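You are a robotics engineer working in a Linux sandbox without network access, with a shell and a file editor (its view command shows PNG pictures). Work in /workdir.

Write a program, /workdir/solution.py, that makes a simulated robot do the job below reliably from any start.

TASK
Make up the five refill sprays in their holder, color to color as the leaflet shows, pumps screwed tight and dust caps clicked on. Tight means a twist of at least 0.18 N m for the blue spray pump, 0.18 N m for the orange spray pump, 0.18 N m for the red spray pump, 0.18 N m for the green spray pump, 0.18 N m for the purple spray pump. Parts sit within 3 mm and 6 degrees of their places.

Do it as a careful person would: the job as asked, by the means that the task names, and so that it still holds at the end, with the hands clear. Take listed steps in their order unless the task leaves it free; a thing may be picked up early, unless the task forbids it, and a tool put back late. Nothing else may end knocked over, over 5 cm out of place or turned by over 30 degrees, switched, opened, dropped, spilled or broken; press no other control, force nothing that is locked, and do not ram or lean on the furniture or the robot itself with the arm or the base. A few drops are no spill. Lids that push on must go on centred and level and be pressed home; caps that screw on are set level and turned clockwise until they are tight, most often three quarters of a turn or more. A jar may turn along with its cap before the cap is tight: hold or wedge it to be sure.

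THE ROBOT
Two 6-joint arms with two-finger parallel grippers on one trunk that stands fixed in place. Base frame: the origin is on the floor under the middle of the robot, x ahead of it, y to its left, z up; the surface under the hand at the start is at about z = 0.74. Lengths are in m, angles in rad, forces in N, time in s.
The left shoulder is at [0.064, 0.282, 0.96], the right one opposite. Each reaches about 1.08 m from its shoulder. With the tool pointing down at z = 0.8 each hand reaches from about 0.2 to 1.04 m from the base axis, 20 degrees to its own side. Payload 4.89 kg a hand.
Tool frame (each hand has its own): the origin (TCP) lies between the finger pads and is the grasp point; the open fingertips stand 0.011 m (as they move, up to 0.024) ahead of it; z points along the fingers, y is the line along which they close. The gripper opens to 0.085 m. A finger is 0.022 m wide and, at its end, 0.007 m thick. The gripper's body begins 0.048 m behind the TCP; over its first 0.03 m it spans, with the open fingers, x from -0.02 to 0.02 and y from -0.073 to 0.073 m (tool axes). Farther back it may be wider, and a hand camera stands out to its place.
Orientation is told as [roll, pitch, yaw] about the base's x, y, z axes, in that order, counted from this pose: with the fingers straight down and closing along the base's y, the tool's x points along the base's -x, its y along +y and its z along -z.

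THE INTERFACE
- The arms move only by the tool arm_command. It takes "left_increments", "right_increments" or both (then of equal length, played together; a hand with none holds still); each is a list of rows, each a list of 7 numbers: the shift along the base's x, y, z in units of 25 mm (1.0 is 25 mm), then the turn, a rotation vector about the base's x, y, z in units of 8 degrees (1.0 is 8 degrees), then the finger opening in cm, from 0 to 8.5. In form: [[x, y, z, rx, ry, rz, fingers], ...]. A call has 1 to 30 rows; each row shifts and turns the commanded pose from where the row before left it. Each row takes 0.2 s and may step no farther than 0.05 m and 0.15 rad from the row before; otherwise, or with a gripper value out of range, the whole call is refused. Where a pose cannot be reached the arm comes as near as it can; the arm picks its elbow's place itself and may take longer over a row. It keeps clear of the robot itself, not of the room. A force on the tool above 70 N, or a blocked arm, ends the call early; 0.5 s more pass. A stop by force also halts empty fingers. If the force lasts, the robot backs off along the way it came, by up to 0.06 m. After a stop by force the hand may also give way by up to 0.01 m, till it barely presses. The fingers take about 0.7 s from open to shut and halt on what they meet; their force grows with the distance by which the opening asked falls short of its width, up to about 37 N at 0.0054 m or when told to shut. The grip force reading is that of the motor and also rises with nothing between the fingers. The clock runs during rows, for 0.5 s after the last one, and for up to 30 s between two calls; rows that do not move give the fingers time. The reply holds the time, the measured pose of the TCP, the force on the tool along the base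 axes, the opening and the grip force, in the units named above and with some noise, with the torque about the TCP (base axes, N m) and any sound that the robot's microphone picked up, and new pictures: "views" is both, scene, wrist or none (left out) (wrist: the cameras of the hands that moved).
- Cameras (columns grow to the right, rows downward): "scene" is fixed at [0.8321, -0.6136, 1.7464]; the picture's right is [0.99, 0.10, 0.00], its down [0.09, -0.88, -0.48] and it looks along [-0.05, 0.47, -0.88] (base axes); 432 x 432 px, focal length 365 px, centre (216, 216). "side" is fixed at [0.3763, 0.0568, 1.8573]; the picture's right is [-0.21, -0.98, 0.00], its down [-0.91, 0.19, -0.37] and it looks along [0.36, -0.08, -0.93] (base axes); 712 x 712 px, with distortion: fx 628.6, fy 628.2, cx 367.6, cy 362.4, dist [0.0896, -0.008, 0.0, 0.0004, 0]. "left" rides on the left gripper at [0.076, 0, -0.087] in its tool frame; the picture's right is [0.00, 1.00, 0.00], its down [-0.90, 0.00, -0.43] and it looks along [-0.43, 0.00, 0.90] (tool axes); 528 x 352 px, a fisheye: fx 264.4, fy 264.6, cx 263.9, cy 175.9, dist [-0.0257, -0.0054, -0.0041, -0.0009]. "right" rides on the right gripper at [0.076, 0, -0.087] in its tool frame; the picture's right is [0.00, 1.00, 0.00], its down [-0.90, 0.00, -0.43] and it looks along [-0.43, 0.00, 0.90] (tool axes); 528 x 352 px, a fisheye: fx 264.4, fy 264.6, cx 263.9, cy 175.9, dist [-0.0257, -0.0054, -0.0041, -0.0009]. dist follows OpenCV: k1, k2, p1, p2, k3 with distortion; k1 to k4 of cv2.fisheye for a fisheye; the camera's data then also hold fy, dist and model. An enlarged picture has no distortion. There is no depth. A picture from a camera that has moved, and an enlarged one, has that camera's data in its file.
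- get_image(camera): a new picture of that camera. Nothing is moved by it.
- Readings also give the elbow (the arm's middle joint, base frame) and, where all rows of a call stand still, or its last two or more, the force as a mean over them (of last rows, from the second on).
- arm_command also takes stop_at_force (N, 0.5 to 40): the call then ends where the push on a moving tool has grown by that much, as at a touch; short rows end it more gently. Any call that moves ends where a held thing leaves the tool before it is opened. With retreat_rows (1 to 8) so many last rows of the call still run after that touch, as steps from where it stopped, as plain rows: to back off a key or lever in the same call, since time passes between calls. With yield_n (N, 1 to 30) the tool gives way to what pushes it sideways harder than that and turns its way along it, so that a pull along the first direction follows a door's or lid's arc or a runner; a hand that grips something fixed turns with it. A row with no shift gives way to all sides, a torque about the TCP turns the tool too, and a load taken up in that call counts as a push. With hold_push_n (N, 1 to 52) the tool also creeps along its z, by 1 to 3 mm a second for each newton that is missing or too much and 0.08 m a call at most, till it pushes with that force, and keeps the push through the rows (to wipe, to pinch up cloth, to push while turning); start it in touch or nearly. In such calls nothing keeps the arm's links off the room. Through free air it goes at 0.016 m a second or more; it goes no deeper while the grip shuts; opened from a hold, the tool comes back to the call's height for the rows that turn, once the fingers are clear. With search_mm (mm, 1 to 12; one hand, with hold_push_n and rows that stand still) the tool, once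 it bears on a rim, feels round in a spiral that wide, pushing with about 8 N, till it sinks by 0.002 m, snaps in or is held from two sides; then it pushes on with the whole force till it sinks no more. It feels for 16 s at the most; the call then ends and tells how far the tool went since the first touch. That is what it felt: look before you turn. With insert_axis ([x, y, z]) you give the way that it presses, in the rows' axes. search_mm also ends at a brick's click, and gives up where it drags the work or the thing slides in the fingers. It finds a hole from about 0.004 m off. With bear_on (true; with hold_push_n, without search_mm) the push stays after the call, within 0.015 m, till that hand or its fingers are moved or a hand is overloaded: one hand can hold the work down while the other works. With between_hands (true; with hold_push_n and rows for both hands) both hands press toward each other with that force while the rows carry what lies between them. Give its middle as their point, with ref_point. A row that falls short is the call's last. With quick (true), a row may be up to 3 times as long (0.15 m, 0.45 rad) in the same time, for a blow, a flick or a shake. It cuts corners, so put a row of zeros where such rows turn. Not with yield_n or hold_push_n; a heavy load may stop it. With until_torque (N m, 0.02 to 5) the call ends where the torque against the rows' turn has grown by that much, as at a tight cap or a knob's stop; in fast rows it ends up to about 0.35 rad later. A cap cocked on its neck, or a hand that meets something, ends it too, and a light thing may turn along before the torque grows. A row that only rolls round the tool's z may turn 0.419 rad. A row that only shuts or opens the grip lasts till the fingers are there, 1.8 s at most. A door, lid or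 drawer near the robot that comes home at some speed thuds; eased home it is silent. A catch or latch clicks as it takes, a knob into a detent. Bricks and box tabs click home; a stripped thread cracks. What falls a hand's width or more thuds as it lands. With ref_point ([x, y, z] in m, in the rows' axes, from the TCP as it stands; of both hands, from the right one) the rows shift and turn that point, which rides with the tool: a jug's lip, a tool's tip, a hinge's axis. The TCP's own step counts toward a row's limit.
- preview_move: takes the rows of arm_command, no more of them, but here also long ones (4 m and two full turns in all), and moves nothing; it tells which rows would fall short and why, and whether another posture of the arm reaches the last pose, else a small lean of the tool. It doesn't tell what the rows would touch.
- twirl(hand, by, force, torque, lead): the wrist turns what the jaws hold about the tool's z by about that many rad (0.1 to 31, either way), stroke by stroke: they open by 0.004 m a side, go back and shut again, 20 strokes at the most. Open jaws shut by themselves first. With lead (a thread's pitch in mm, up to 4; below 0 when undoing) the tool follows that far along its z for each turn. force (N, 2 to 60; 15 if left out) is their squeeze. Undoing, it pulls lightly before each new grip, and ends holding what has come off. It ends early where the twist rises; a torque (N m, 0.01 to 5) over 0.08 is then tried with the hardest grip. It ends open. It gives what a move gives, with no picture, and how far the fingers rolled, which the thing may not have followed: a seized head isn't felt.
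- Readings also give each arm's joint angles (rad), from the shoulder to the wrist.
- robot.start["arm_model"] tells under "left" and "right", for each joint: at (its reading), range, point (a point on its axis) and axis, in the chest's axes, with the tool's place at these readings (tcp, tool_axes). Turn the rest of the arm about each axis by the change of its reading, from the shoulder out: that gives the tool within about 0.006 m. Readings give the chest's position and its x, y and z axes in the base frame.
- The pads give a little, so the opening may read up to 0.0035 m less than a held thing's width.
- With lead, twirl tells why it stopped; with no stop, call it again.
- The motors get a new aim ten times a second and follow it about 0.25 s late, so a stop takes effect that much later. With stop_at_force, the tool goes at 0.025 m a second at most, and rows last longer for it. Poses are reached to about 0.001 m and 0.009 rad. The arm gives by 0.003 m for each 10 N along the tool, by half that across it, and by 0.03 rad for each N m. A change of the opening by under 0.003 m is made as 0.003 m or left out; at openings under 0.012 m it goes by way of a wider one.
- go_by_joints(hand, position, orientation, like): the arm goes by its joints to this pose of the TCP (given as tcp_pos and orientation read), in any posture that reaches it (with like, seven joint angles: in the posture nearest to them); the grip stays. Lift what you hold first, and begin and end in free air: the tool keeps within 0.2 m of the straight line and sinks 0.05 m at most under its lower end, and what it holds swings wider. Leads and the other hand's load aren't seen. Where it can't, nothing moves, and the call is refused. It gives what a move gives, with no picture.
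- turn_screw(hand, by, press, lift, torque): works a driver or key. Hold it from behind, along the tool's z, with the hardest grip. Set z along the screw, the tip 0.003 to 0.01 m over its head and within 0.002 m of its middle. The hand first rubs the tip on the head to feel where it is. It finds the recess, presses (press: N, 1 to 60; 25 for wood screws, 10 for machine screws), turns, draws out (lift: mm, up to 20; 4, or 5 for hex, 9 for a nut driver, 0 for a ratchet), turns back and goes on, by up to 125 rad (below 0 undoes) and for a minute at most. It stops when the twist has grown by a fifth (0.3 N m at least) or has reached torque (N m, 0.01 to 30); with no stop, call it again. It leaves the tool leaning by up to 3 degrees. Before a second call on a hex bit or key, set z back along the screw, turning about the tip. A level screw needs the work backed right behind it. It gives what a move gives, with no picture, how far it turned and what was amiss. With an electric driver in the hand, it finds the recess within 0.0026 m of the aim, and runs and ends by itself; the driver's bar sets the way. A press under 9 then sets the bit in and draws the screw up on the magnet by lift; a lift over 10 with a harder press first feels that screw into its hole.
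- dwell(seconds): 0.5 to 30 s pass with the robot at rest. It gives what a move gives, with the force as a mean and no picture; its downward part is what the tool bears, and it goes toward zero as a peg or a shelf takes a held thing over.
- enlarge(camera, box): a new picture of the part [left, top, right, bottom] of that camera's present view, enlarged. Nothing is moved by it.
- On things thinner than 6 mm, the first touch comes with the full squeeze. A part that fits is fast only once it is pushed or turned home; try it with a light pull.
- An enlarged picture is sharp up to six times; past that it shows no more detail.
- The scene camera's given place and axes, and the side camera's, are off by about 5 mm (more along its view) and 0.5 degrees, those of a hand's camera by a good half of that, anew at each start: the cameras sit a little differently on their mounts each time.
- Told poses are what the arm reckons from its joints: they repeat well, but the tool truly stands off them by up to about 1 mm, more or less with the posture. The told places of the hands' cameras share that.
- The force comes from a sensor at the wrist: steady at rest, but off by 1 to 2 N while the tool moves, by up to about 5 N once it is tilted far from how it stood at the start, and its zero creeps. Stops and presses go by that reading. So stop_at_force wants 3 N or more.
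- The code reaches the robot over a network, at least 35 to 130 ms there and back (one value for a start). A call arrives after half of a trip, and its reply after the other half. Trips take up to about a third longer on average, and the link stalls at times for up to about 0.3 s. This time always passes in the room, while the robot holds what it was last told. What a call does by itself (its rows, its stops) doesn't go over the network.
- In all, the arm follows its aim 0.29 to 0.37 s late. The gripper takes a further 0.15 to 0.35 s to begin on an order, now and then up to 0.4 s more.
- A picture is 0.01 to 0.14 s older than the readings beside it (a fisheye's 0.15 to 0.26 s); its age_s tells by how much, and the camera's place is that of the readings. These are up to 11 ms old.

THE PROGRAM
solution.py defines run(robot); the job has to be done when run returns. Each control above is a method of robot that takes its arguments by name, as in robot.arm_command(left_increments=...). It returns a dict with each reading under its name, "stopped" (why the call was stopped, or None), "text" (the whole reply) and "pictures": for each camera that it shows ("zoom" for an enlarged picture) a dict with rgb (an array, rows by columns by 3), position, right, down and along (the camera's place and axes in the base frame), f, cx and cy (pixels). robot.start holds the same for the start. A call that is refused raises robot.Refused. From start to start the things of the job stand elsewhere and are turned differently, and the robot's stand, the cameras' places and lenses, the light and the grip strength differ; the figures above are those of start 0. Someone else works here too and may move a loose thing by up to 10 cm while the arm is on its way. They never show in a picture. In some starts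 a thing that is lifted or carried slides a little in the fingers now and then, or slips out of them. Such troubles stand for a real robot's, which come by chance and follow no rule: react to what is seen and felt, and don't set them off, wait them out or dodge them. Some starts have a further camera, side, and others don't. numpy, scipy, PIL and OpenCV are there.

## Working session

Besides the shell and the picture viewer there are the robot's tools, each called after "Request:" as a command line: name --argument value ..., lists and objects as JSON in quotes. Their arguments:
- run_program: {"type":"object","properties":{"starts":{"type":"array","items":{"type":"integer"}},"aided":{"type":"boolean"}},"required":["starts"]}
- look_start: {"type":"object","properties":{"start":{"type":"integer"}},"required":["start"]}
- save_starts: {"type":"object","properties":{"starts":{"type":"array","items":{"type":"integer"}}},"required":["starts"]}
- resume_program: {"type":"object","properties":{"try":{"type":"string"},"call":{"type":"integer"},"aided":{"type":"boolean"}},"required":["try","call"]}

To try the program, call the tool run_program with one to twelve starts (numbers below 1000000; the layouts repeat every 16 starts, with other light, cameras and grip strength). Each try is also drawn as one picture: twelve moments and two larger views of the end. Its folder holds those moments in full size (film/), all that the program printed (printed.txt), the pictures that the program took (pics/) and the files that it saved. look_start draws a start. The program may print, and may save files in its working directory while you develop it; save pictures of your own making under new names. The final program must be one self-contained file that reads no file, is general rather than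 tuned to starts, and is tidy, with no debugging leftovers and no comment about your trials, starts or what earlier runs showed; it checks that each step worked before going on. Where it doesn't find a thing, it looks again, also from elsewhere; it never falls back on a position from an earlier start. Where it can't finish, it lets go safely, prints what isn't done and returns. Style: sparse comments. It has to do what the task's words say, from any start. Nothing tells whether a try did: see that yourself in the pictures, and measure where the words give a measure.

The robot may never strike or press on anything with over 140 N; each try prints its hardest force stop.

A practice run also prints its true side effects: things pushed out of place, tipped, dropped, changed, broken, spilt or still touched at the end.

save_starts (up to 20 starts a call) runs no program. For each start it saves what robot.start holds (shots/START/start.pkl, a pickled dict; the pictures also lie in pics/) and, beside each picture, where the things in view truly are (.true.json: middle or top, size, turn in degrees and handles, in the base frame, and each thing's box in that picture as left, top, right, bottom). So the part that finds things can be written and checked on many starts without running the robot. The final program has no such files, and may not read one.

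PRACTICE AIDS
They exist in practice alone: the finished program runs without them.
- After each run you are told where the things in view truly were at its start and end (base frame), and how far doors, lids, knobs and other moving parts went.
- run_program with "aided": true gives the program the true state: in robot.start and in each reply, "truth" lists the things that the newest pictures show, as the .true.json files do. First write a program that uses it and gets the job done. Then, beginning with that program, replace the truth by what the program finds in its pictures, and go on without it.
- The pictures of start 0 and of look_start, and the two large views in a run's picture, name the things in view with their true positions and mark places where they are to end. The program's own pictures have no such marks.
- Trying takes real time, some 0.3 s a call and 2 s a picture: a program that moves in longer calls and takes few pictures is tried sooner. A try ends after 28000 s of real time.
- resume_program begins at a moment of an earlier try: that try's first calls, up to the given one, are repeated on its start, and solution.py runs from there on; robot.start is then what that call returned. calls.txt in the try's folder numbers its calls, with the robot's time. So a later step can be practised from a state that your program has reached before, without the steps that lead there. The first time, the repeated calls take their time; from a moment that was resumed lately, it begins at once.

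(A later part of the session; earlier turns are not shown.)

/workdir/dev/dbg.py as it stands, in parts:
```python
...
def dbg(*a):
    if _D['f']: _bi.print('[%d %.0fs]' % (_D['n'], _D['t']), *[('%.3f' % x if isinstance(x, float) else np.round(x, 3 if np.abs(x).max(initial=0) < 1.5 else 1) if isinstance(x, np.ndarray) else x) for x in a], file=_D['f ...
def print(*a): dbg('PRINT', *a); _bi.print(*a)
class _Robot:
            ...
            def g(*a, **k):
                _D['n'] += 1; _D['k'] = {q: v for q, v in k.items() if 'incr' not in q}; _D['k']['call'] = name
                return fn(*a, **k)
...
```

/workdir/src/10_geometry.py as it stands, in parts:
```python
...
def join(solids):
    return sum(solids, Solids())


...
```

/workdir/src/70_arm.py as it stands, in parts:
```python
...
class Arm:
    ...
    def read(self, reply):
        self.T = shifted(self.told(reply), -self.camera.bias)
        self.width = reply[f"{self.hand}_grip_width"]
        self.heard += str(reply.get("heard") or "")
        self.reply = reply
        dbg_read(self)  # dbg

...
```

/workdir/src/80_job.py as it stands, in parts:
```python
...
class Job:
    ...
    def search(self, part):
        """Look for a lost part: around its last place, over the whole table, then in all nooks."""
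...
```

```bash
cd /workdir && cat > dev/pumps.py <<'E'
import sys,glob,re,os
kind=sys.argv[2] if len(sys.argv)>2 else 'pump'
for d in sorted(glob.glob('/workdir/runs/%s_start*'%sys.argv[1]),key=lambda d:int(d.split('start')[1])):
    L=open(d+'/dbg.txt').read().splitlines()
    for i,l in enumerate(L):
        if re.search(r'\] down \w+ '+kind,l):
            j=max(k for k in range(i) if '] grip ' in L[k]); g=L[j].split()
            H=[re.search(r'final (\[.*\]) (\S+)deg slid \S+ (\S+)',x).groups() for x in L[j:i] if 'inhand' in x]
            B=[x.split('bottle ')[1] for x in L[j:i] if '] bottle' in x]
            s=[x.split('short by ')[1] for x in L[i+1:i+4] if 'searched' in x]
            z=float(re.findall(r'[-\d.]+',l.split('short by')[1])[2])
            if z>float(sys.argv[3] if len(sys.argv)>3 else -99):
              print(d.split('start')[1],l.split()[0][1:],g[3][:3],g[5][0],'sl%.0f'%float(g[9]),' '.join('%s%s/%s'%(re.sub(' +',' ',a),b,c[:4]) for a,b,c in H),'B',[b.split()[-1][:4] for b in B],'z',z,*s)
E
python dev/pumps.py 015 pump | cut -c1-170
```

```text
0 317 blu l sl53 [-1.86 0.34 0.62]-0.0/0.90 [-0.11 0.03 0.06]0.1/0.82 B ['0.80', '0.59'] z 0.696
0 374 ora r sl45 [-0.95 -0.1 0.11]0.0/0.92 [-0.09 0.08 0.07]-0.0/0.93 B ['1.00', '1.00'] z 0.017
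0 438 red r sl53 [-0.67 -0.01 -0.44]0.5/0.89 [0.08 0.17 0.16]-0.0/0.89 B ['0.94', '0.94'] z 0.485
0 476 gre r sl0 [-0.62 -0.04 0.7 ]1.7/0.69 [ 0.09 0.31 -0.47]-1.4/0.77 B ['0.83', '0.64'] z -0.605
0 534 pur r sl44 [-2.49 0.06 0.1 ]-0.7/0.90 [ 0.09 0.02 -0.03]-0.1/0.89 B ['1.00', '0.99'] z 10.3 [-1.6  4.6  0.6]
1 295 blu l sl53 [ 0.93 -0.17 1.33]-0.2/0.86 [-0.27 -0.38 -0.18]0.0/0.86 B ['0.88', '0.95'] z 0.604
1 359 ora r sl53 [-0.81 0.04 0.21]0.1/0.90 [-0.04 0.04 0.09]0.0/0.88 B ['0.81', '0.90'] z 0.222
1 421 red l sl54 [ 0.79 -0.23 0.29]-0.1/0.85 [-0.16 -0.36 0.04]0.1/0.85 B ['0.83', '0.89'] z 0.45
1 484 gre r sl54 [-1.17 0.32 -0.23]-0.1/0.86 [-0.05 -0.09 -0.09]-0.0/0.87 B ['0.93', '0.96'] z 0.254
1 523 pur r sl0 [ 0.01 -0.13 0.1 ]0.1/0.78 [-0.14 0.05 -0.07]0.1/0.78 B ['0.83', '0.72'] z -0.181
3 295 blu l sl63 [ 1.69 -0.1 -0.75]0.2/0.75 [-0.02 0.13 -0.03]0.1/0.72 B ['0.89', '0.88'] z 0.479
3 338 ora l sl53 [ 0.84 -0.09 0.6 ]0.0/0.90 [ 0.04 -0.27 -0.07]0.0/0.90 B ['0.87', '0.89'] z 10.2 [-2.2 -0.1  0.2]
3 379 red l sl0 [-0.04 0.26 0.04]0.1/0.60 [0.2 0.59 0.82]-0.2/0.81 B ['0.85', '0.83'] z -0.743
3 418 gre r sl0 [-0.05 -0.12 0.15]0.0/0.81 [-0.15 0.1 -0.06]0.2/0.80 B ['0.87', '0.80'] z -0.125
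3 455 pur r sl60 [-0.7 -0.13 0.18]0.5/0.89 [-0.11 0.2 -0.02]-0.0/0.89 B ['0.84', '0.84'] z 9.9 [1.1 5.3 0.5]
4 331 blu l sl38 [-0.3 0.07 -0.05]2.8/0.84 [-0.15 0.28 -0.13]-0.2/0.88 B ['0.84', '0.72'] z 0.369
4 369 ora l sl0 [-0.51 -0.05 0. ]1.4/0.62 [0.05 0.12 0.04]-0.1/0.62 B ['0.90', '0.80'] z -0.066
4 426 red l sl47 [ 2.59 -0.08 -0.13]1.1/0.90 [ 0.58 -0.03 -0.36]3.8/0.86 B ['0.58', '0.65'] z 0.048
4 492 gre l sl53 [ 1.49 0.05 -0.11]-0.3/0.83 [ 0.65 -0.25 0.3 ]0.1/0.83 B ['0.85', '0.91'] z -0.057
4 532 pur r sl0 [-0.25 -0.14 0.02]-0.1/0.78 [-0.03 -0.1 0.14]0.0/0.76 B ['0.85', '0.66'] z -0.461
5 315 blu l sl53 [ 0.47 0.52 -0.34]0.0/0.88 [-0.14 -0.05 -0.05]0.1/0.89 B ['0.96', '0.97'] z -0.06
5 372 ora l sl53 [0.44 0.29 1.12]-0.1/0.90 [ 0.07 0.2 -0.02]-0.1/0.91 B ['0.88', '0.95'] z 9.6 [ 1.7  1.4 -0.4]
5 430 red l sl53 [0.58 0.48 0.82]-0.1/0.91 [-0.04 0.17 -0.21]-0.0/0.91 B ['0.89', '0.81'] z 10.2 [ 3.6 -0.5 -0.5]
5 471 gre r sl0 [-0.17 -0.27 0.02]0.0/0.67 [0.13 0.22 0.13]-0.0/0.71 B ['0.79', '0.67'] z -0.146
5 509 pur r sl0 [-0.46 0.04 1.05]2.0/0.71 [-0.1 -0.06 -0.79]-1.4/0.76 B ['0.76', '0.62'] z -0.325
6 297 blu l sl55 [-0.63 -0.33 1.4 ]0.5/0.47 [-0.14 -0.28 0.04]0.0/0.89 B ['0.82', '0.64'] z 0.185
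6 355 ora l sl53 [0.41 0.42 0.06]-0.1/0.87 [ 0.13 0.02 -0.03]0.1/0.87 B ['0.95', '0.93'] z -0.737
6 394 red l sl0 [-0.18 -0.56 0.11]-0.2/0.81 [-0.86 -0.54 0.23]0.2/0.81 B ['0.87', '0.77'] z -0.333
6 433 gre r sl0 [-0.3 0.16 1.17]1.6/0.71 [ 0.07 0.18 -0.64]-1.4/0.78 B ['0.87', '0.77'] z -0.336
6 489 pur r sl53 [-0.73 0.51 -0.35]0.0/0.86 [-0.24 -0.13 -0.01]0.1/0.88 B ['0.91', '0.91'] z 10.8 [-3.6 -1.1  0.7]
7 308 blu l sl45 [ 0.22 -0.41 -0.16]-0.3/0.96 [0.17 0.51 0.06]-0.0/0.96 B ['1.00', '1.00'] z 0.439
7 346 ora l sl53 [-0.25 0.49 -0.22]-0.2/0.78 [ 0.12 -0.01 -0.14]-0.1/0.78 B ['0.66', '0.49'] z -0.612
7 404 red r sl53 [-0.17 -0.19 -0.1 ]0.3/0.86 [-0.09 0.35 -0.09]-0.0/0.85 B ['0.85', '0.91'] z 10.5 [-2.6  2.   0.2]
7 445 gre r sl0 [-0.41 -0.01 0.31]1.5/0.75 [0.14 0.09 0.06]-0.1/0.71 B ['0.79', '0.68'] z -0.821
7 528 pur r sl54 [-0.48 -0.34 0.15]0.8/0.83 [0.02 0.19 0.03]-0.1/0.88 B ['0.93', '0.93'] z 10.2 [ 0.4 -2.2 -0.2]
8 317 blu l sl45 [ 0.95 -0.36 0.56]0.3/0.89 [ 0.08 0.11 -0.04]-0.1/0.91 B ['1.00', '1.00'] z 0.304
8 374 ora l sl45 [ 0.14 -0.54 0.1 ]0.1/0.98 [0.08 0.06 0.17]-0.0/0.96 B ['0.93', '1.00'] z 0.201
8 412 red l sl0 [-0.05 -0.51 0.17]-0.1/0.75 [-0.07 -0.09 0.14]0.0/0.79 B ['0.85', '0.74'] z -0.317
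8 451 gre r sl0 [-0.28 -0.01 1.28]1.7/0.72 [-0.02 0.04 -0.96]-1.5/0.79 B ['0.83', '0.70'] z 10.1 [ 3.2 -2.7  0.1]
8 510 pur r sl45 [-1.48 0.12 0.24]-0.1/0.90 [-0.01 -0.07 -0.09]-0.0/0.88 B ['0.93', '0.93'] z 0.39
9 359 blu r sl53 [-2.14 -0.07 -0.61]-2.1/0.83 [ 0.02 0.27 -0.04]-0.1/0.84 B ['0.84', '0.88'] z 9.8 [ 0.14  -1.183 -0.224]
9 402 ora l sl53 [ 0.16 -0.13 1.15]2.5/0.91 [ 0.02 -0.22 0.09]-0.0/0.85 B ['0.75', '0.50'] z 68.3 [-1.2 -0.8  9.9]
9 436 ora l sl53 [2.6 0.15 0.02]-0.4/0.89 [ 0.07 -0.29 0.11]-0.1/0.88 B ['0.89', '0.86'] z 0.115
9 502 red r sl53 [-0.67 0.11 -0.26]0.5/0.86 [-0.06 -0.11 -0.08]-0.0/0.86 B ['0.84', '0.92'] z -0.031
9 555 gre r sl53 [-0.86 0.1 -0.35]-0.2/0.81 [0.12 0.21 0.1 ]-0.1/0.84 B ['0.91', '0.93'] z -0.25
9 617 pur l sl53 [ 2. -0.03 0.5 ]0.0/0.85 [ 0.14 0.1 -0.04]-0.1/0.86 B ['0.82', '0.89'] z -0.412
10 348 blu l sl53 [ 0.16 -0.07 0.25]-0.0/0.83 [-0.28 0.1 -0.06]0.2/0.84 B ['0.86', '0.94'] z 0.208
10 387 ora l sl53 [-0.06 -0.1 -0.15]-0.2/0.77 [ 0.01 -0.04 0.01]-0.1/0.75 B ['0.81', '0.64'] z -0.412
10 425 red l sl0 [-0.13 0.1 0.13]-0.0/0.82 [-0.22 -0.11 0.06]0.0/0.81 B ['0.86', '0.80'] z -0.325
10 483 gre r sl46 [-1.81 -0.06 -1.78]-3.6/0.86 [-0.12 -0.1 0.07]0.0/0.85 B ['0.74', '0.98'] z 10.6 [-4.6  0.5  0.4]
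10 547 pur r sl46 [-0.28 -0.03 0.05]0.2/0.86 [-0.18 0.05 0.17]0.0/0.85 B ['0.68', '0.68'] z 0.371
12 299 blu l sl53 [ 0.72 -0.22 -0.3 ]-2.6/0.91 [-0.03 0.02 0.01]0.0/0.89 B ['0.93', '0.87'] z 0.505
12 346 ora r sl46 [-1.4 -0.15 0.46]-0.1/0.93 [ 0.12 -0.11 -0.08]-0.0/0.92 B ['0.60', '0.62'] z 0.12
12 411 red r sl45 [-2.13 -0.24 0.59]-2.0/0.95 [-0.24 -0.07 -0.19]0.1/0.95 B ['0.52', '0.81'] z -0.2
12 450 gre r sl0 [-0.37 0.31 0.41]0.9/0.81 [-0.11 -0.02 0.02]-0.2/0.81 B ['0.81', '0.71'] z -0.586
12 488 pur r sl0 [-0.26 0.29 -0.02]0.2/0.75 [-0.14 -0.22 0.13]-0.0/0.74 B ['0.87', '0.82'] z -0.42
13 315 blu l sl52 [ 0.81 0.68 -0.11]5.1/0.93 [-0.21 -0.31 -0.17]0.1/0.94 B ['0.98', '1.00'] z -0.711
13 353 ora l sl45 [ 1.17 0.38 -0.1 ]4.4/0.71 [-0.32 0.26 -0.04]-0.1/0.84 B ['0.86', '0.58'] z 70.8 [-0.5  1.1 67.3]
13 388 ora l sl53 [ 0.72 -0.18 0.23]-0.1/0.91 [-0.05 0.13 0.02]0.1/0.93 B ['0.93', '0.93'] z -0.328
13 464 red l sl53 [-1.78 -0.26 2.2 ]-1.3/0.67 [ 2.38 -0.17 -2.04]1.4/0.86 B ['0.89', '0.91'] z -0.328
13 524 gre r sl45 [-3.18 -0.23 1.3 ]-1.9/0.90 [-0.14 -0.06 -0.09]0.0/0.90 B ['0.82', '0.91'] z 10.0 [-2.8 -3.7 -0. ]
13 583 pur r sl45 [-1.46 -0.28 -0.23]-0.5/0.93 [-0.04 -0.24 0.26]0.0/0.93 B ['0.63', '0.93'] z 10.1 [-1.332 -0.988 -0.359]
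```

```bash
cd /workdir; ls; wc -l src/*; cat src/10_geometry.py src/15_robot_model.py src/20_models.py
```

```text
dev
pics
runs
shots
solution.py
src
start0
v
  173 src/10_geometry.py
   88 src/15_robot_model.py
  146 src/20_models.py
  212 src/30_view.py
  126 src/40_room.py
  269 src/50_world.py
  426 src/60_plan.py
   89 src/70_arm.py
  524 src/80_job.py
 2053 total
"""Make up five refill sprays: bottles into the holder, then pods, pumps and dust caps."""
import functools
import itertools

import cv2
import numpy as np
from scipy.spatial.transform import Rotation

COLOURS = ("blue", "orange", "red", "green", "purple")
KINDS = ("bottle", "pod", "pump", "cap")
SIDES = {"left": 1, "right": -1}
X, Y, UP = np.eye(3)
TABLE = 0.74


class Trouble(Exception):
    """A step did not go as planned."""


# ---------------------------------------------------------------- geometry

def norm(v):
    return np.linalg.norm(v, axis=-1)


def unit(v):
    v = np.asarray(v, float)
    return v / (norm(v)[..., None] + 1e-12)


def pose(position=(0, 0, 0), turn=(0, 0, 0)):
    T = np.eye(4)
    T[:3, :3] = Rotation.from_rotvec(turn).as_matrix()
    T[:3, 3] = position
    return T


def frame(position, z, x):
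    """The pose with this z axis whose x axis is as near to x as can be."""
    z = unit(z)
    y = unit(np.cross(z, x))
    return np.vstack([np.column_stack([np.cross(y, z), y, z, position]), [0, 0, 0, 1]])


def shifted(T, by):
    T = T.copy()
    T[:3, 3] += by
    return T


def apply(T, points):
    return np.asarray(points) @ T[:3, :3].T + T[:3, 3]


inverse = np.linalg.inv


def rotation_between(A, B):
    return Rotation.from_matrix(B[:3, :3] @ A[:3, :3].T).as_rotvec()


def apart(A, B, lever=0.15):
    """The distance between two poses, a turn counting by this lever."""
    return norm((B - A)[:3, 3]) + lever * norm(rotation_between(A, B))


def level(angle):
    return np.array([np.cos(angle), np.sin(angle), 0.0])


def heading(v):
    return np.arctan2(v[1], v[0])


def tilt(v):
    return np.arccos(np.clip(v[2], -1, 1))


def lattice(xs, ys, zs):
    return np.stack(np.meshgrid(xs, ys, zs), -1).reshape(-1, 3)


class Solids:
    """A set of boxes, each cut down to a cylinder about its z axis.

    A row of size holds the three half sides and the cylinder's radius.
    """

    def __init__(self, T=(), size=()):
        self.T = np.reshape(T, (-1, 4, 4))
        self.size = np.reshape(size, (-1, 4))

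    def __len__(self):
        return len(self.size)

    def __add__(self, other):
        return Solids(np.concatenate([self.T, other.T]), np.concatenate([self.size, other.size]))

    def __getitem__(self, index):
        return Solids(self.T[index], self.size[index])

    def at(self, T):
        return Solids(T @ self.T, self.size)

    def grown(self, by):
        return Solids(self.T, self.size + by)

    def local(self, points):
        return (points[None] - self.T[:, None, :3, 3]) @ self.T[:, :3, :3]

    def gaps(self, points):
        """Signed distance of each point from each solid."""
        p = np.abs(self.local(points))
        x, y, z = (p[..., i] - self.size[:, i, None] for i in range(3))
        side = np.hypot(np.maximum(x, 0), np.maximum(y, 0)) + np.minimum(np.maximum(x, y), 0)
        side = np.maximum(side, np.hypot(p[..., 0], p[..., 1]) - self.size[:, 3, None])
        return np.hypot(np.maximum(side, 0), np.maximum(z, 0)) + np.minimum(np.maximum(side, z), 0)

    def near(self, point, reach):
        return self[self.gaps(point[None])[:, 0] < reach]

    def hits(self, eye, rays):
        """Where each ray enters each solid, in lengths of the ray; inf where it misses."""
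        o, d = self.local(eye[None]), rays[None] @ self.T[:, :3, :3] + 1e-12
        edge = np.sign(d) * self.size[:, None, :3]
        a = d[..., 0] ** 2 + d[..., 1] ** 2
        b = o[..., 0] * d[..., 0] + o[..., 1] * d[..., 1]
        square = b * b - a * (o[..., 0] ** 2 + o[..., 1] ** 2 - self.size[:, 3, None] ** 2)
        root = np.sqrt(np.maximum(square, 0))
        enter = np.maximum(((-edge - o) / d).max(-1), (-b - root) / a)
        leave = np.minimum(((edge - o) / d).min(-1), (-b + root) / a)
        return np.where((square > 0) & (enter < leave) & (enter > 0), enter, np.inf)

    def first_hit(self, eye, rays):
        """The nearest of these hits for each ray."""
        aim = unit(unit(rays).mean(0))
        spread = np.arccos(np.clip((unit(rays) @ aim).min(), -1, 1))
        to = self.T[:, :3, 3] - eye
        bulk = norm(self.size[:, :3]) / norm(to)
        off = np.arccos(np.clip(unit(to) @ aim, -1, 1)) - np.arcsin(np.minimum(bulk, 1))
        return self[(off < spread) | (bulk >= 1)].hits(eye, rays).min(0, initial=np.inf)

    def skin(self, spacing):
        """Points all over the surfaces."""
        found = []
        for T, size in zip(self.T, self.size):
            p = lattice(*[np.linspace(-h, h, int(np.ceil(2 * h / spacing)) + 1) for h in size[:3]])
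            p = p[(np.abs(p) > size[:3] - 1e-9).any(1)]
            p[:, :2] *= np.minimum(1, size[3] / (norm(p[:, :2]) + 1e-12))[:, None]
            found.append(apply(T, p))
        return np.concatenate(found)


def join(solids):
    return sum(solids, Solids())


def box(low, high):
    low, high = np.array(low, float), np.array(high, float)
    return Solids(pose((low + high) / 2), [*np.abs(high - low) / 2, 9])


def drum(radius, z0, z1, x=0.0, y=0.0):
    return Solids(pose((x, y, (z0 + z1) / 2)), [radius, radius, (z1 - z0) / 2, radius])


def bar(a, b, half_x, half_y, radius=9, across=X):
    a, b = np.array(a, float), np.array(b, float)
    return Solids(frame((a + b) / 2, b - a, across), [half_x, half_y, norm(b - a) / 2, radius])


def rod(a, b, radius):
    return bar(a, b, radius, radius, radius, across=(0.31, 0.53, 0.79))


# ---------------------------------------------------------------- the robot's build

TOOL_DOWN = np.diag([-1.0, 1.0, -1.0, 1.0])
UPPER_ARM, FOREARM, OFFSET, WRIST, TOOL = 0.425, 0.392, 0.134, 0.1, 0.2421


def arm_base(hand):
    return np.array([0.06, 0.42 * SIDES[hand], 0.96])


def wrist_axes(hand, position, z):
    """The wrist's centre from the arm's base, the arm's plane, and the fifth joint's axis."""
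    wrist = position - TOOL * z - arm_base(hand)
    out = level(heading(wrist) + SIDES[hand] * np.arcsin(min(1, OFFSET / norm(wrist[:2]))))
    across = np.array([-out[1], out[0], 0])
    return wrist, out, across, unit(np.cross(z, across))


def rolled(hand, position, z, roll):
    """The tool's pose for a reading of the last joint."""
    axis = wrist_axes(hand, position, z)[3]
    return frame(position, z, -np.cos(roll) * axis - np.sin(roll) * np.cross(axis, z))


def joints(hand, T):
    """The six joint angles, and the places of shoulder, elbow, forearm's end and wrist."""
    x, z = T[:3, 0], T[:3, 2]
    wrist, out, across, axis = wrist_axes(hand, T[:3, 3], z)
    end = wrist - WRIST * axis
    reach = end @ out
    bend = np.arccos(np.clip((reach ** 2 + end[2] ** 2 - UPPER_ARM ** 2 - FOREARM ** 2)
                             / (2 * UPPER_ARM * FOREARM), -1, 1))
    lift = np.arctan2(reach, end[2]) - np.arctan2(FOREARM * np.sin(bend), UPPER_ARM + FOREARM * np.cos(bend))
    angles = np.array([heading(out), lift, bend, lift + bend + np.arctan2(axis[2], axis @ out),
                       np.arccos(z @ across), np.arctan2(-x @ np.cross(axis, z), -x @ axis)])
    elbow = UPPER_ARM * (np.sin(lift) * out + np.cos(lift) * UP)
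    inward = -SIDES[hand] * across
    return angles, arm_base(hand) + np.array([0 * UP, elbow, reach * out + end[2] * UP, wrist]), inward, axis


def in_reach(hand, T, margin=0.1):
    """Whether each joint keeps this far from the end of its useful range."""
    angles = joints(hand, T)[0]
    low = (-1.4, -1.6, 0.12, -1.0, 0.32, -3.04)
    high = (1.4, 1.95, 2.7, 4.5, np.pi - 0.32, 3.04)
    return bool(np.all(angles - margin > low) and np.all(angles + margin < high))


def links(hand, T):
    """The arm as capsules: two ends and a radius each."""
    _, (shoulder, elbow, end, wrist), inward, axis = joints(hand, T)
    z, upper = T[:3, 2], 0.138 * inward
    return [(shoulder + upper, elbow + upper, 0.062), (elbow + upper, elbow, 0.062), (elbow, end, 0.048),
            (end - 0.02 * inward, end + OFFSET * inward, 0.043), (wrist - 0.125 * axis, wrist, 0.043),
            (wrist - 0.025 * z, wrist + 0.1 * z, 0.043)]


def fingertip(width):
    """How far the fingertips stand ahead of the TCP at this opening."""
    return np.sqrt(0.0575 ** 2 - (width / 2 - 0.0057) ** 2) - 0.033


def fingers(width):
    u, tip = width / 2, fingertip(width)
    pieces = [((u + 0.00375, tip), (u + 0.00375, tip - 0.0375), 0.011, 0.00375),
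              ((u + 0.008, tip - 0.005), (u + 0.0255, tip - 0.049), 0.0115, 0.006),
              ((u + 0.0075, tip - 0.039), (0.0132, -0.0775), 0.0195, 0.0065),
              ((u + 0.0255, tip - 0.046), (0.056 + u / 4, -0.068), 0.0135, 0.007),
              ((0.057 + u / 4, -0.058), (0.04 + u / 4, -0.1), 0.0135, 0.008)]
    return join(bar((0, s * a[0], a[1]), (0, s * b[0], b[1]), wide, thick)
                for a, b, wide, thick in pieces for s in (1, -1))


PALM = (box((-0.02, -0.026, -0.07), (0.02, 0.026, -0.048)) + box((-0.02, -0.04, -0.1), (0.02, 0.04, -0.062))
        + drum(0.04, -0.16, -0.088) + box((-0.057, -0.015, -0.125), (-0.03, 0.015, -0.08))
        + bar((0.076, 0, -0.087), (0.091, 0, -0.119), 0.018, 0.018)
        + bar((0.08, 0, -0.115), (0.03, 0, -0.14), 0.008, 0.012))


def hand_solids(T, width):
    return (fingers(width) + PALM).at(T)


def arm_solids(hand, T, width):
    rods = [rod(a - r * unit(b - a), b + r * unit(b - a), r) for a, b, r in links(hand, T)]
    return hand_solids(T, width) + join(rods)


# ---------------------------------------------------------------- the things of the job
# An edge sample is a row of five vectors: its point, its direction, the normals of the two faces
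# that meet there, and the flags (shows as a crease, can be an outline, unused).

def lathe(profile, sides=40):
    """Edge samples of a turned body.

    The profile lists (z, half width, corner radius, crease) from bottom to top.
    """
    profile = np.array(profile, float)
    angle = (np.arange(sides) + 0.5) * 2 * np.pi / sides
    out = np.stack([np.cos(angle), np.sin(angle), 0 * angle], 1)
    rings = np.array([np.sign(out) * (half - corner) + out * corner + z * UP
                      for z, half, corner, _ in profile])
    along = np.roll(rings, -1, 1) - rings
    rise = rings[1:] - rings[:-1]
    normals = unit(np.cross(along[1:] + along[:-1], rise + np.roll(rise, -1, 1)))
    rows = []
    for k, crease in enumerate(profile[:-1, 3]):
        for i in range(sides):
            if k and (i % 2 or norm(along[k, i]) > 0.0015):
                convex = normals[k - 1, i] @ rise[k, i] < 0
                count = int(norm(along[k, i]) / 0.004) + 1
                for t in (np.arange(count) + 0.5) / count:
                    rows.append([rings[k, i] + t * along[k, i], unit(along[k, i]), normals[k - 1, i],
                                 normals[k, i], (crease, convex, 0)])
            count = int(round(rise[k, i, 2] / 0.003))
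            for t in (np.arange(count) + 0.5) / max(count, 1):
                rows.append([rings[k, i] + t * rise[k, i], unit(rise[k, i]), normals[k, i - 1],
                             normals[k, i], (0, 1, 0)])
    return np.array(rows, float)


def turned(*profile):
    return lathe([(z, r, r, crease) for z, r, crease in profile])


def rectangle(T, half_x, half_y, spacing):
    """Edge samples of a rectangle drawn on the face whose normal is the z axis of T."""
    corners = apply(T, np.array([[-1, -1, 0], [1, -1, 0], [1, 1, 0], [-1, 1, 0]]) * [half_x, half_y, 0])
    rows = []
    for a, b in zip(corners, np.roll(corners, -1, 0)):
        count = max(2, int(norm(b - a) / spacing))
        for t in (np.arange(count) + 1) / (count + 1):
            rows.append([a + t * (b - a), unit(b - a), T[:3, 2], T[:3, 2], (1, 0, 0)])
    return np.array(rows, float)


class Shape:
    def __init__(self, edges, coloured=Solids(), plain=Solids()):
        self.edges = np.concatenate(edges)
        self.coloured, self.plain = coloured, plain
        self.solids = coloured + plain
        self.sunk = (self.edges[:, 4, 0] > 0) & (self.solids.gaps(self.edges[:, 0]).min(0) < -0.001)
        if 0 < len(coloured) <= 2:
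            self.body = coloured.skin(0.008)
            self.middle = coloured.T[:, :3, 3].T @ coloured.size[:, :3].prod(1) / coloured.size[:, :3].prod(1).sum()
            self.corners = lattice(*zip(self.body.min(0) - 0.005, self.body.max(0) + 0.005))
            self.points = self.solids.skin(0.006)

    def shows_colour(self, T, eye, rays):
        return self.coloured.at(T).first_hit(eye, rays) < self.plain.at(T).first_hit(eye, rays)


def bottle_shape():
    body = lathe([(-0.049, 0.001, 0.001, 0), (-0.049, 0.0188, 0.003, 0), (-0.0455, 0.021, 0.0055, 0),
                  (0.029, 0.021, 0.0055, 0), (0.0314, 0.0198, 0.0055, 0), (0.034, 0.0118, 0.0118, 0)], 24)
    neck = turned((0.034, 0.0118, 0), (0.049, 0.0118, 1), (0.049, 0.0089, 1), (0.048, 0.0089, 0))
    faces = [frame(0.021 * level(a) + 0.008 * UP, level(a), UP) for a in np.arange(4) * np.pi / 2]
    labels = [rectangle(T, 0.015, 0.015, 0.004) for T in faces]
    solid = Solids(pose((0, 0, -0.009)), [0.021, 0.021, 0.04, 0.0274]) + drum(0.0118, 0.031, 0.049)
    paper = join(box((-0.0155, -0.0155, -0.001), (0.0155, 0.0155, 0.0001)).at(T) for T in faces)
    return Shape([body, neck, *labels], solid, paper)


def pod_shape():
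    edges = turned((-0.0185, 0.003, 0), (-0.0185, 0.0081, 1), (0.0093, 0.0081, 0), (0.0093, 0.01145, 1),
                   (0.0185, 0.01145, 1), (0.0185, 0.0082, 1), (0.0135, 0.0031, 1), (0.0125, 0.0031, 0))
    return Shape([edges], drum(0.0081, -0.0185, 0.0093) + drum(0.01145, 0.0093, 0.0185))


def pump_shape():
    head = turned((0.008, 0.014, 0), (0.007, 0.014, 1), (0.007, 0.0154, 1), (0.031, 0.0154, 1),
                  (0.031, 0.0095, 0), (0.0387, 0.0095, 1), (0.0387, 0.007, 1), (0.0527, 0.007, 0),
                  (0.0527, 0.001, 0))
    tube = turned((-0.0526, 0.0002, 0), (-0.052, 0.0014, 0), (-0.0506, 0.00195, 0), (0.007, 0.00195, 0))
    return Shape([head, tube], drum(0.0154, 0.007, 0.031) + drum(0.0095, 0.031, 0.0387),
                 drum(0.007, 0.0387, 0.0527) + drum(0.002, -0.0526, 0.007))


def cap_shape():
    edges = turned((-0.013, 0.012, 0), (-0.014, 0.012, 1), (-0.014, 0.01345, 1), (0.0133, 0.01345, 0),
                   (0.014, 0.0126, 1), (0.014, 0.001, 0))
    return Shape([edges], drum(0.01345, -0.014, 0.014))


# The holder's frame lies on its top, with x from the blue pocket to the purple one.
POCKETS = {colour: np.array([0.068 * (i - 2), 0.008, 0]) for i, colour in enumerate(COLOURS)}
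LABELS = {colour: pocket + [0, -0.0387, 0.0003] for colour, pocket in POCKETS.items()}
HOLDER_TOP = TABLE + 0.04


def holder_shape():
    edges = ([rectangle(pose(), 0.1747, 0.0447, 0.012)]
             + [rectangle(pose(p), 0.0221, 0.0221, 0.009) for p in POCKETS.values()]
             + [rectangle(pose(p), 0.025, 0.0095, 0.004) for p in LABELS.values()])
    ribs = [0.068 * i + d for i in np.arange(-2.5, 3) for d in (-0.012, 0.012)]
    ribs[0], ribs[-1] = -0.175, 0.175
    solid = (box((-0.175, -0.045, -0.04), (0.175, -0.014, 0)) + box((-0.175, 0.03, -0.04), (0.175, 0.045, 0))
             + box((-0.175, -0.045, -0.04), (0.175, 0.045, -0.03))
             + join(box((a, -0.045, -0.04), (b, 0.045, 0)) for a, b in zip(ribs[::2], ribs[1::2])))
    paint = join(box(p - (0.025, 0.0095, 0.0002), p + (0.025, 0.0095, 0)) for p in LABELS.values())
    return Shape(edges, paint, solid)


def tray_shape():
    edges = [rectangle(pose((0, 0, 0.01)), 0.139, 0.11, 0.02), rectangle(pose((0.019, 0, 0.072)), 0.017, 0.1, 0.008)]
    solid = box((-0.14, -0.11, 0), (0.14, 0.11, 0.004)) + box((0.002, -0.1, 0.068), (0.036, 0.1, 0.072))
    for s in (1, -1):
        solid += (box((s * 0.135, -0.11, 0), (s * 0.14, 0.11, 0.012)) + box((-0.14, s * 0.106, 0), (0.14, s * 0.111, 0.012))
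                  + box((0.002, s * 0.096, 0), (0.036, s * 0.1, 0.072)))
    return Shape(edges, plain=solid)


def leaflet_shape():
    lean = 0.49
    rise = np.array([np.sin(lean), 0, np.cos(lean)])
    sheet = frame(0.1485 * rise, np.cross(rise, Y), rise)
    solid = box((-0.15, -0.212, -0.03), (0.15, 0.212, 0)).at(sheet) + box((0, -0.212, 0), (0.16, 0.212, 0.006))
    return Shape([rectangle(sheet, 0.1485, 0.21, 0.02)], plain=solid)


SHAPES = {"bottle": bottle_shape(), "pod": pod_shape(), "pump": pump_shape(), "cap": cap_shape(),
          "holder": holder_shape(), "tray": tray_shape(), "leaflet": leaflet_shape()}
SOCKET_ROWS = [[(-0.047, y, 0.018) for y in row] for row in ((-0.072, 0, 0.072), (-0.05, 0.05))]

WIDTHS = {"bottle": 0.042, "pod": 0.0229, "pump": 0.0308, "cap": 0.0269}
HALF_LENGTHS = {"bottle": 0.049, "pod": 0.0185, "pump": 0.0527, "cap": 0.014}

# Height of each part's middle over the holder's top, once it is in place.
SEATS = {"bottle": 0.019, "pod": 0.0587, "pump": 0.049, "cap": 0.094}
THREAD_PITCH, THREAD_LENGTH = 0.003, 0.009
# The heights over its seat at which a part may stand in it, before it is screwed or pressed home.
PLAY = {"bottle": (0,), "pod": (0,), "pump": (0, 0.0045, THREAD_LENGTH), "cap": (0, 0.003)}
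```

```bash
cd /workdir; cat src/30_view.py
```

```text
# ---------------------------------------------------------------- pictures

HUES = {"red": (-14, 10.5, 0.3), "orange": (10.5, 40, 0.45), "green": (85, 135, 0.18),
        "blue": (205, 232, 0.25), "purple": (250, 292, 0.21)}


class Camera:
    """What is known of a hand camera: its place on the tool, its arm's bias and its colour cast."""

    def __init__(self, picture, tool):
        self.lens = picture
        self.told = inverse(tool) @ frame(picture["position"], picture["along"], picture["right"])
        self.error, self.bias = np.eye(4), np.zeros(3)
        self.gains = np.ones(3)

    def at(self, tool):
        return tool @ self.told @ self.error

    def pixel(self, tool, points):
        """Where points lie in the fisheye picture."""
        p, lens = apply(inverse(self.at(tool)), points), self.lens
        off = norm(p[..., :2]) + 1e-9
        angle = np.arctan2(off, p[..., 2])
        bent = angle * (1 + sum(k * np.minimum(angle, 1.3) ** (2 * i + 2) for i, k in enumerate(lens["dist"])))
        return p[..., :2] * (lens["f"] * bent / off)[..., None] + [lens["cx"], lens["cy"]]


class View:
    """An undistorted picture from a hand camera."""

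    def __init__(self, picture, camera, robot_solids):
        self.rgb, self.camera, self.robot = picture["rgb"], camera, robot_solids
        self.told = frame(picture["position"], picture["along"], picture["right"])
        self.f, self.centre = picture["f"], np.array([picture["cx"], picture["cy"]]) - 0.5
        self.size = np.array(self.rgb.shape[1::-1])
        self.smooth = cv2.GaussianBlur(self.rgb, (0, 0), 0.8)
        self.masks = self.grey = None
        spots = lattice(*[(np.arange(44) + 0.5) * n / 44 for n in self.size], 0)[:, :2]
        free = np.isinf(robot_solids.first_hit(self.eye, self.rays(spots))).reshape(44, 44)
        self.clear = cv2.resize(cv2.erode(np.uint8(255) * free, np.ones((3, 3))), tuple(self.size))

    @property
    def T(self):
        return shifted(self.told @ self.camera.error, -self.camera.bias)

    @property
    def eye(self):
        return self.T[:3, 3]

    def project(self, points):
        T = self.T
        p = (points - T[:3, 3]) @ T[:3, :3]
        return self.f * p[..., :2] / np.maximum(p[..., 2:], 1e-3) + self.centre

    def rays(self, pixels):
        return np.column_stack([(pixels - self.centre) / self.f, np.ones(len(pixels))]) @ self.T[:3, :3].T

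    def inside(self, pixels, margin=2):
        return ((pixels > margin) & (pixels < self.size - 1 - margin)).all(-1)

    def sees(self, points, solids, slack=0.003):
        seen = self.inside(self.project(points))
        if seen.any():
            rays = points - self.eye
            seen[seen] = (solids + self.robot).first_hit(self.eye, rays[seen]) > (1 - slack / norm(rays))[seen]
        return seen

    def scale(self, point):
        """Pixels to a metre at this point."""
        return self.f / max((point - self.eye) @ self.T[:3, 2], 0.02)

    def shade(self):
        if self.grey is None:
            self.grey = np.log(self.smooth.min(2) * np.float32(self.camera.gains[1]) + 8)
        return self.grey

    def mask(self, colour):
        if self.masks is None:
            hue, purity, value = cv2.split(cv2.cvtColor(
                (self.smooth * self.camera.gains).astype(np.float32), cv2.COLOR_RGB2HSV))
            hue = (hue + 30) % 360 - 30
            self.masks = {name: np.uint8(255) * ((hue > low) & (hue <= high) & (purity > least) & (purity * value > 9))
                          for name, (low, high, least) in HUES.items()}
            self.masks["any"] = cv2.morphologyEx(np.max(list(self.masks.values()), 0), cv2.MORPH_CLOSE,
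                                                 np.ones((1 + 2 * int(self.f / 130),) * 2))
        return self.masks[colour]


def sample(image, pixels):
    """The image's values at these pixels, in any array shape."""
    count = pixels[..., 0].size
    flat = np.resize(pixels.reshape(-1, 2), (-(-count // 256), 256, 2)).astype(np.float32)
    values = cv2.remap(image, flat, None, cv2.INTER_LINEAR, borderMode=cv2.BORDER_REPLICATE)
    return values.reshape(-1, *image.shape[2:])[:count].reshape(pixels.shape[:-1] + image.shape[2:]).astype(np.float32)


def visible_edges(view, shape, T, others):
    """Indices of the edge samples that show, with their pixels and their normals in the picture."""
    point, along, first, second, flags = shape.edges.transpose(1, 0, 2)
    to_eye = unit(apply(inverse(T), view.eye) - point)
    a, b = (first * to_eye).sum(1), (second * to_eye).sum(1)
    index = np.flatnonzero(((flags[:, 1] > 0) & (a * b < 0)) | ((flags[:, 0] > 0) & (a > 0.08) & (b > 0.08)))
    world = apply(T, point[index])
    seen = view.sees(world, shape.solids.grown(-0.0006).at(T) + others, np.where(shape.sunk[index], 0.012, 0.001))
    index, world = index[seen], world[seen]
    pixel = view.project(world)
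    step = view.project(world + 1e-4 * along[index] @ T[:3, :3].T) - pixel
    return index, pixel, unit(step[:, ::-1] * [1, -1])


def find_edges(image, pixel, normal, reach, falling=False):
    """How far along each normal the nearest clear edge lies, and its strength."""
    stride = max(0.6, reach / 12)
    steps = np.arange(-14, 15) * stride
    side = normal[:, ::-1] * [1, -1]
    spots = (pixel[:, None, None] + steps[:, None, None] * normal[:, None, None]
             + np.array([-1.5, 0, 1.5])[:, None] * side[:, None, None])
    profile = sample(image, spots).mean(2)
    change = profile[:, :-2] - profile[:, 2:]
    change = np.maximum(change, 0) if falling else norm(change)
    before, here, after = change[:, :-2], change[:, 1:-1], change[:, 2:]
    peaks = here * (here >= before) * (here >= after)
    best = (np.sqrt(peaks) * np.exp(-0.7 * (steps[2:-2] / reach) ** 2)).argmax(1)
    before, here, after, peak = (v[np.arange(len(best)), best] for v in (before, here, after, peaks))
    fine = np.clip(0.5 * (after - before) / (2 * here - before - after + 1e-6), -0.5, 0.5)
    return steps[best + 2] + fine * stride, peak


def match_edges(view, shape, T, others, reach, colour=None):
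    """Pair a shape's edges with the picture's; a search over 2 mm goes by the colour's borders, if given.

    Gives the samples' indices, normals, found pixels and weights, and the picture's scale.
    """
    index, pixel, normal = visible_edges(view, shape, T, others)
    scale = view.scale(T[:3, 3])
    colour = reach > 0.002 and colour
    if colour and len(index):
        behind, ahead = (shape.shows_colour(T, view.eye, view.rays(pixel + side * 0.0012 * scale * normal))
                         for side in (-1, 1))
        normal[ahead] *= -1
        index, pixel, normal = (v[behind != ahead] for v in (index, pixel, normal))
    if not len(index):
        return index, normal, pixel, np.zeros(0), scale
    image = view.mask(colour) if colour else view.smooth
    offset, strength = find_edges(image, pixel, normal, max(reach * scale, 1.5), falling=bool(colour))
    weight = np.clip((strength - 3) / 12, 0, 1)
    return index, normal, pixel + offset[:, None] * normal, weight, scale


def solve(residuals, weights, width, prior, start):
    """One robust Gauss-Newton step; prior gives each parameter's spread about zero."""
    r = residuals(start)
    J = np.stack([(residuals(start + 1e-5 * e) - r) / 1e-5 for e in np.eye(len(start))], 1)
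    step = np.zeros(len(start))
    for _ in range(4):
        w = weights / (1 + ((r + J @ step) / width) ** 2) ** 2 / (4 * width ** 2)
        step = -np.linalg.solve((J.T * w) @ J + np.diag(prior ** -2.0), (J.T * w) @ r + start / prior ** 2)
    return start + step


def fit(shape, T0, views, others, stages, spread, colour=None, axes=np.eye(4)):
    """Move a shape from T0 onto the edges that the views show.

    Each stage is a search reach. Spread says how far the pose may shift along and turn about the
    given axes. Returns the pose and the share of its visible edges that were found.
    """
    def moved(x):
        T = pose(turn=axes[:3, :3] @ x[3:]) @ T0
        T[:3, 3] = T0[:3, 3] + axes[:3, :3] @ x[:3]
        return T

    x, support = np.zeros(6), 0.0
    for reach in stages:
        pairs = [(view, *match_edges(view, shape, moved(x), others, reach, colour))
                 for view in views]
        weights = np.concatenate([p[4] for p in pairs] + [np.zeros(0)])
        if weights.sum() < 6:
            return moved(x), 0.0

        def residuals(x):
            T = moved(x)
            return np.concatenate([((view.project(apply(T, shape.edges[index, 0])) - found) * normal).sum(1) / scale
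                                   for view, index, normal, found, _, scale in pairs])

        pixel = np.concatenate([np.full(len(p[1]), 1 / p[5]) for p in pairs])
        x = solve(residuals, weights, np.maximum(0.35 * reach, 0.5 * pixel), np.asarray(spread, float), x)
        support = np.mean(np.sqrt(weights) * (np.abs(residuals(x)) < np.maximum(0.0005, 0.9 * pixel)))
    return moved(x), support


def calibrate(camera, views, shape, T0):
    """Correct the camera's place on the tool, so that all its views agree about one shape."""
    x = np.zeros(12)
    prior = np.array([0.003] * 3 + [0.005] * 3 + [0.02, 0.02, 0.0007, 0.003, 0.003, 0.05])

    def place(x):
        camera.error = pose(x[:3], x[3:6])
        return T0 @ pose(x[6:9], x[9:])

    for reach in (0.014, 0.01, 0.006, 0.003, 0.002, 0.001, 0.0007):
        T = place(x)
        pairs = [(view, *match_edges(view, shape, T, Solids(), reach, "any")) for view in views]

        def residuals(x):
            T = place(x)
            return np.concatenate([((view.project(apply(T, shape.edges[index, 0])) - found) * normal).sum(1) / scale
                                   for view, index, normal, found, _, scale in pairs])

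        x = solve(residuals, np.concatenate([p[4] for p in pairs]), 0.35 * reach, prior, x)
    return place(x), np.mean(np.abs(residuals(x)) < 0.0006)
```

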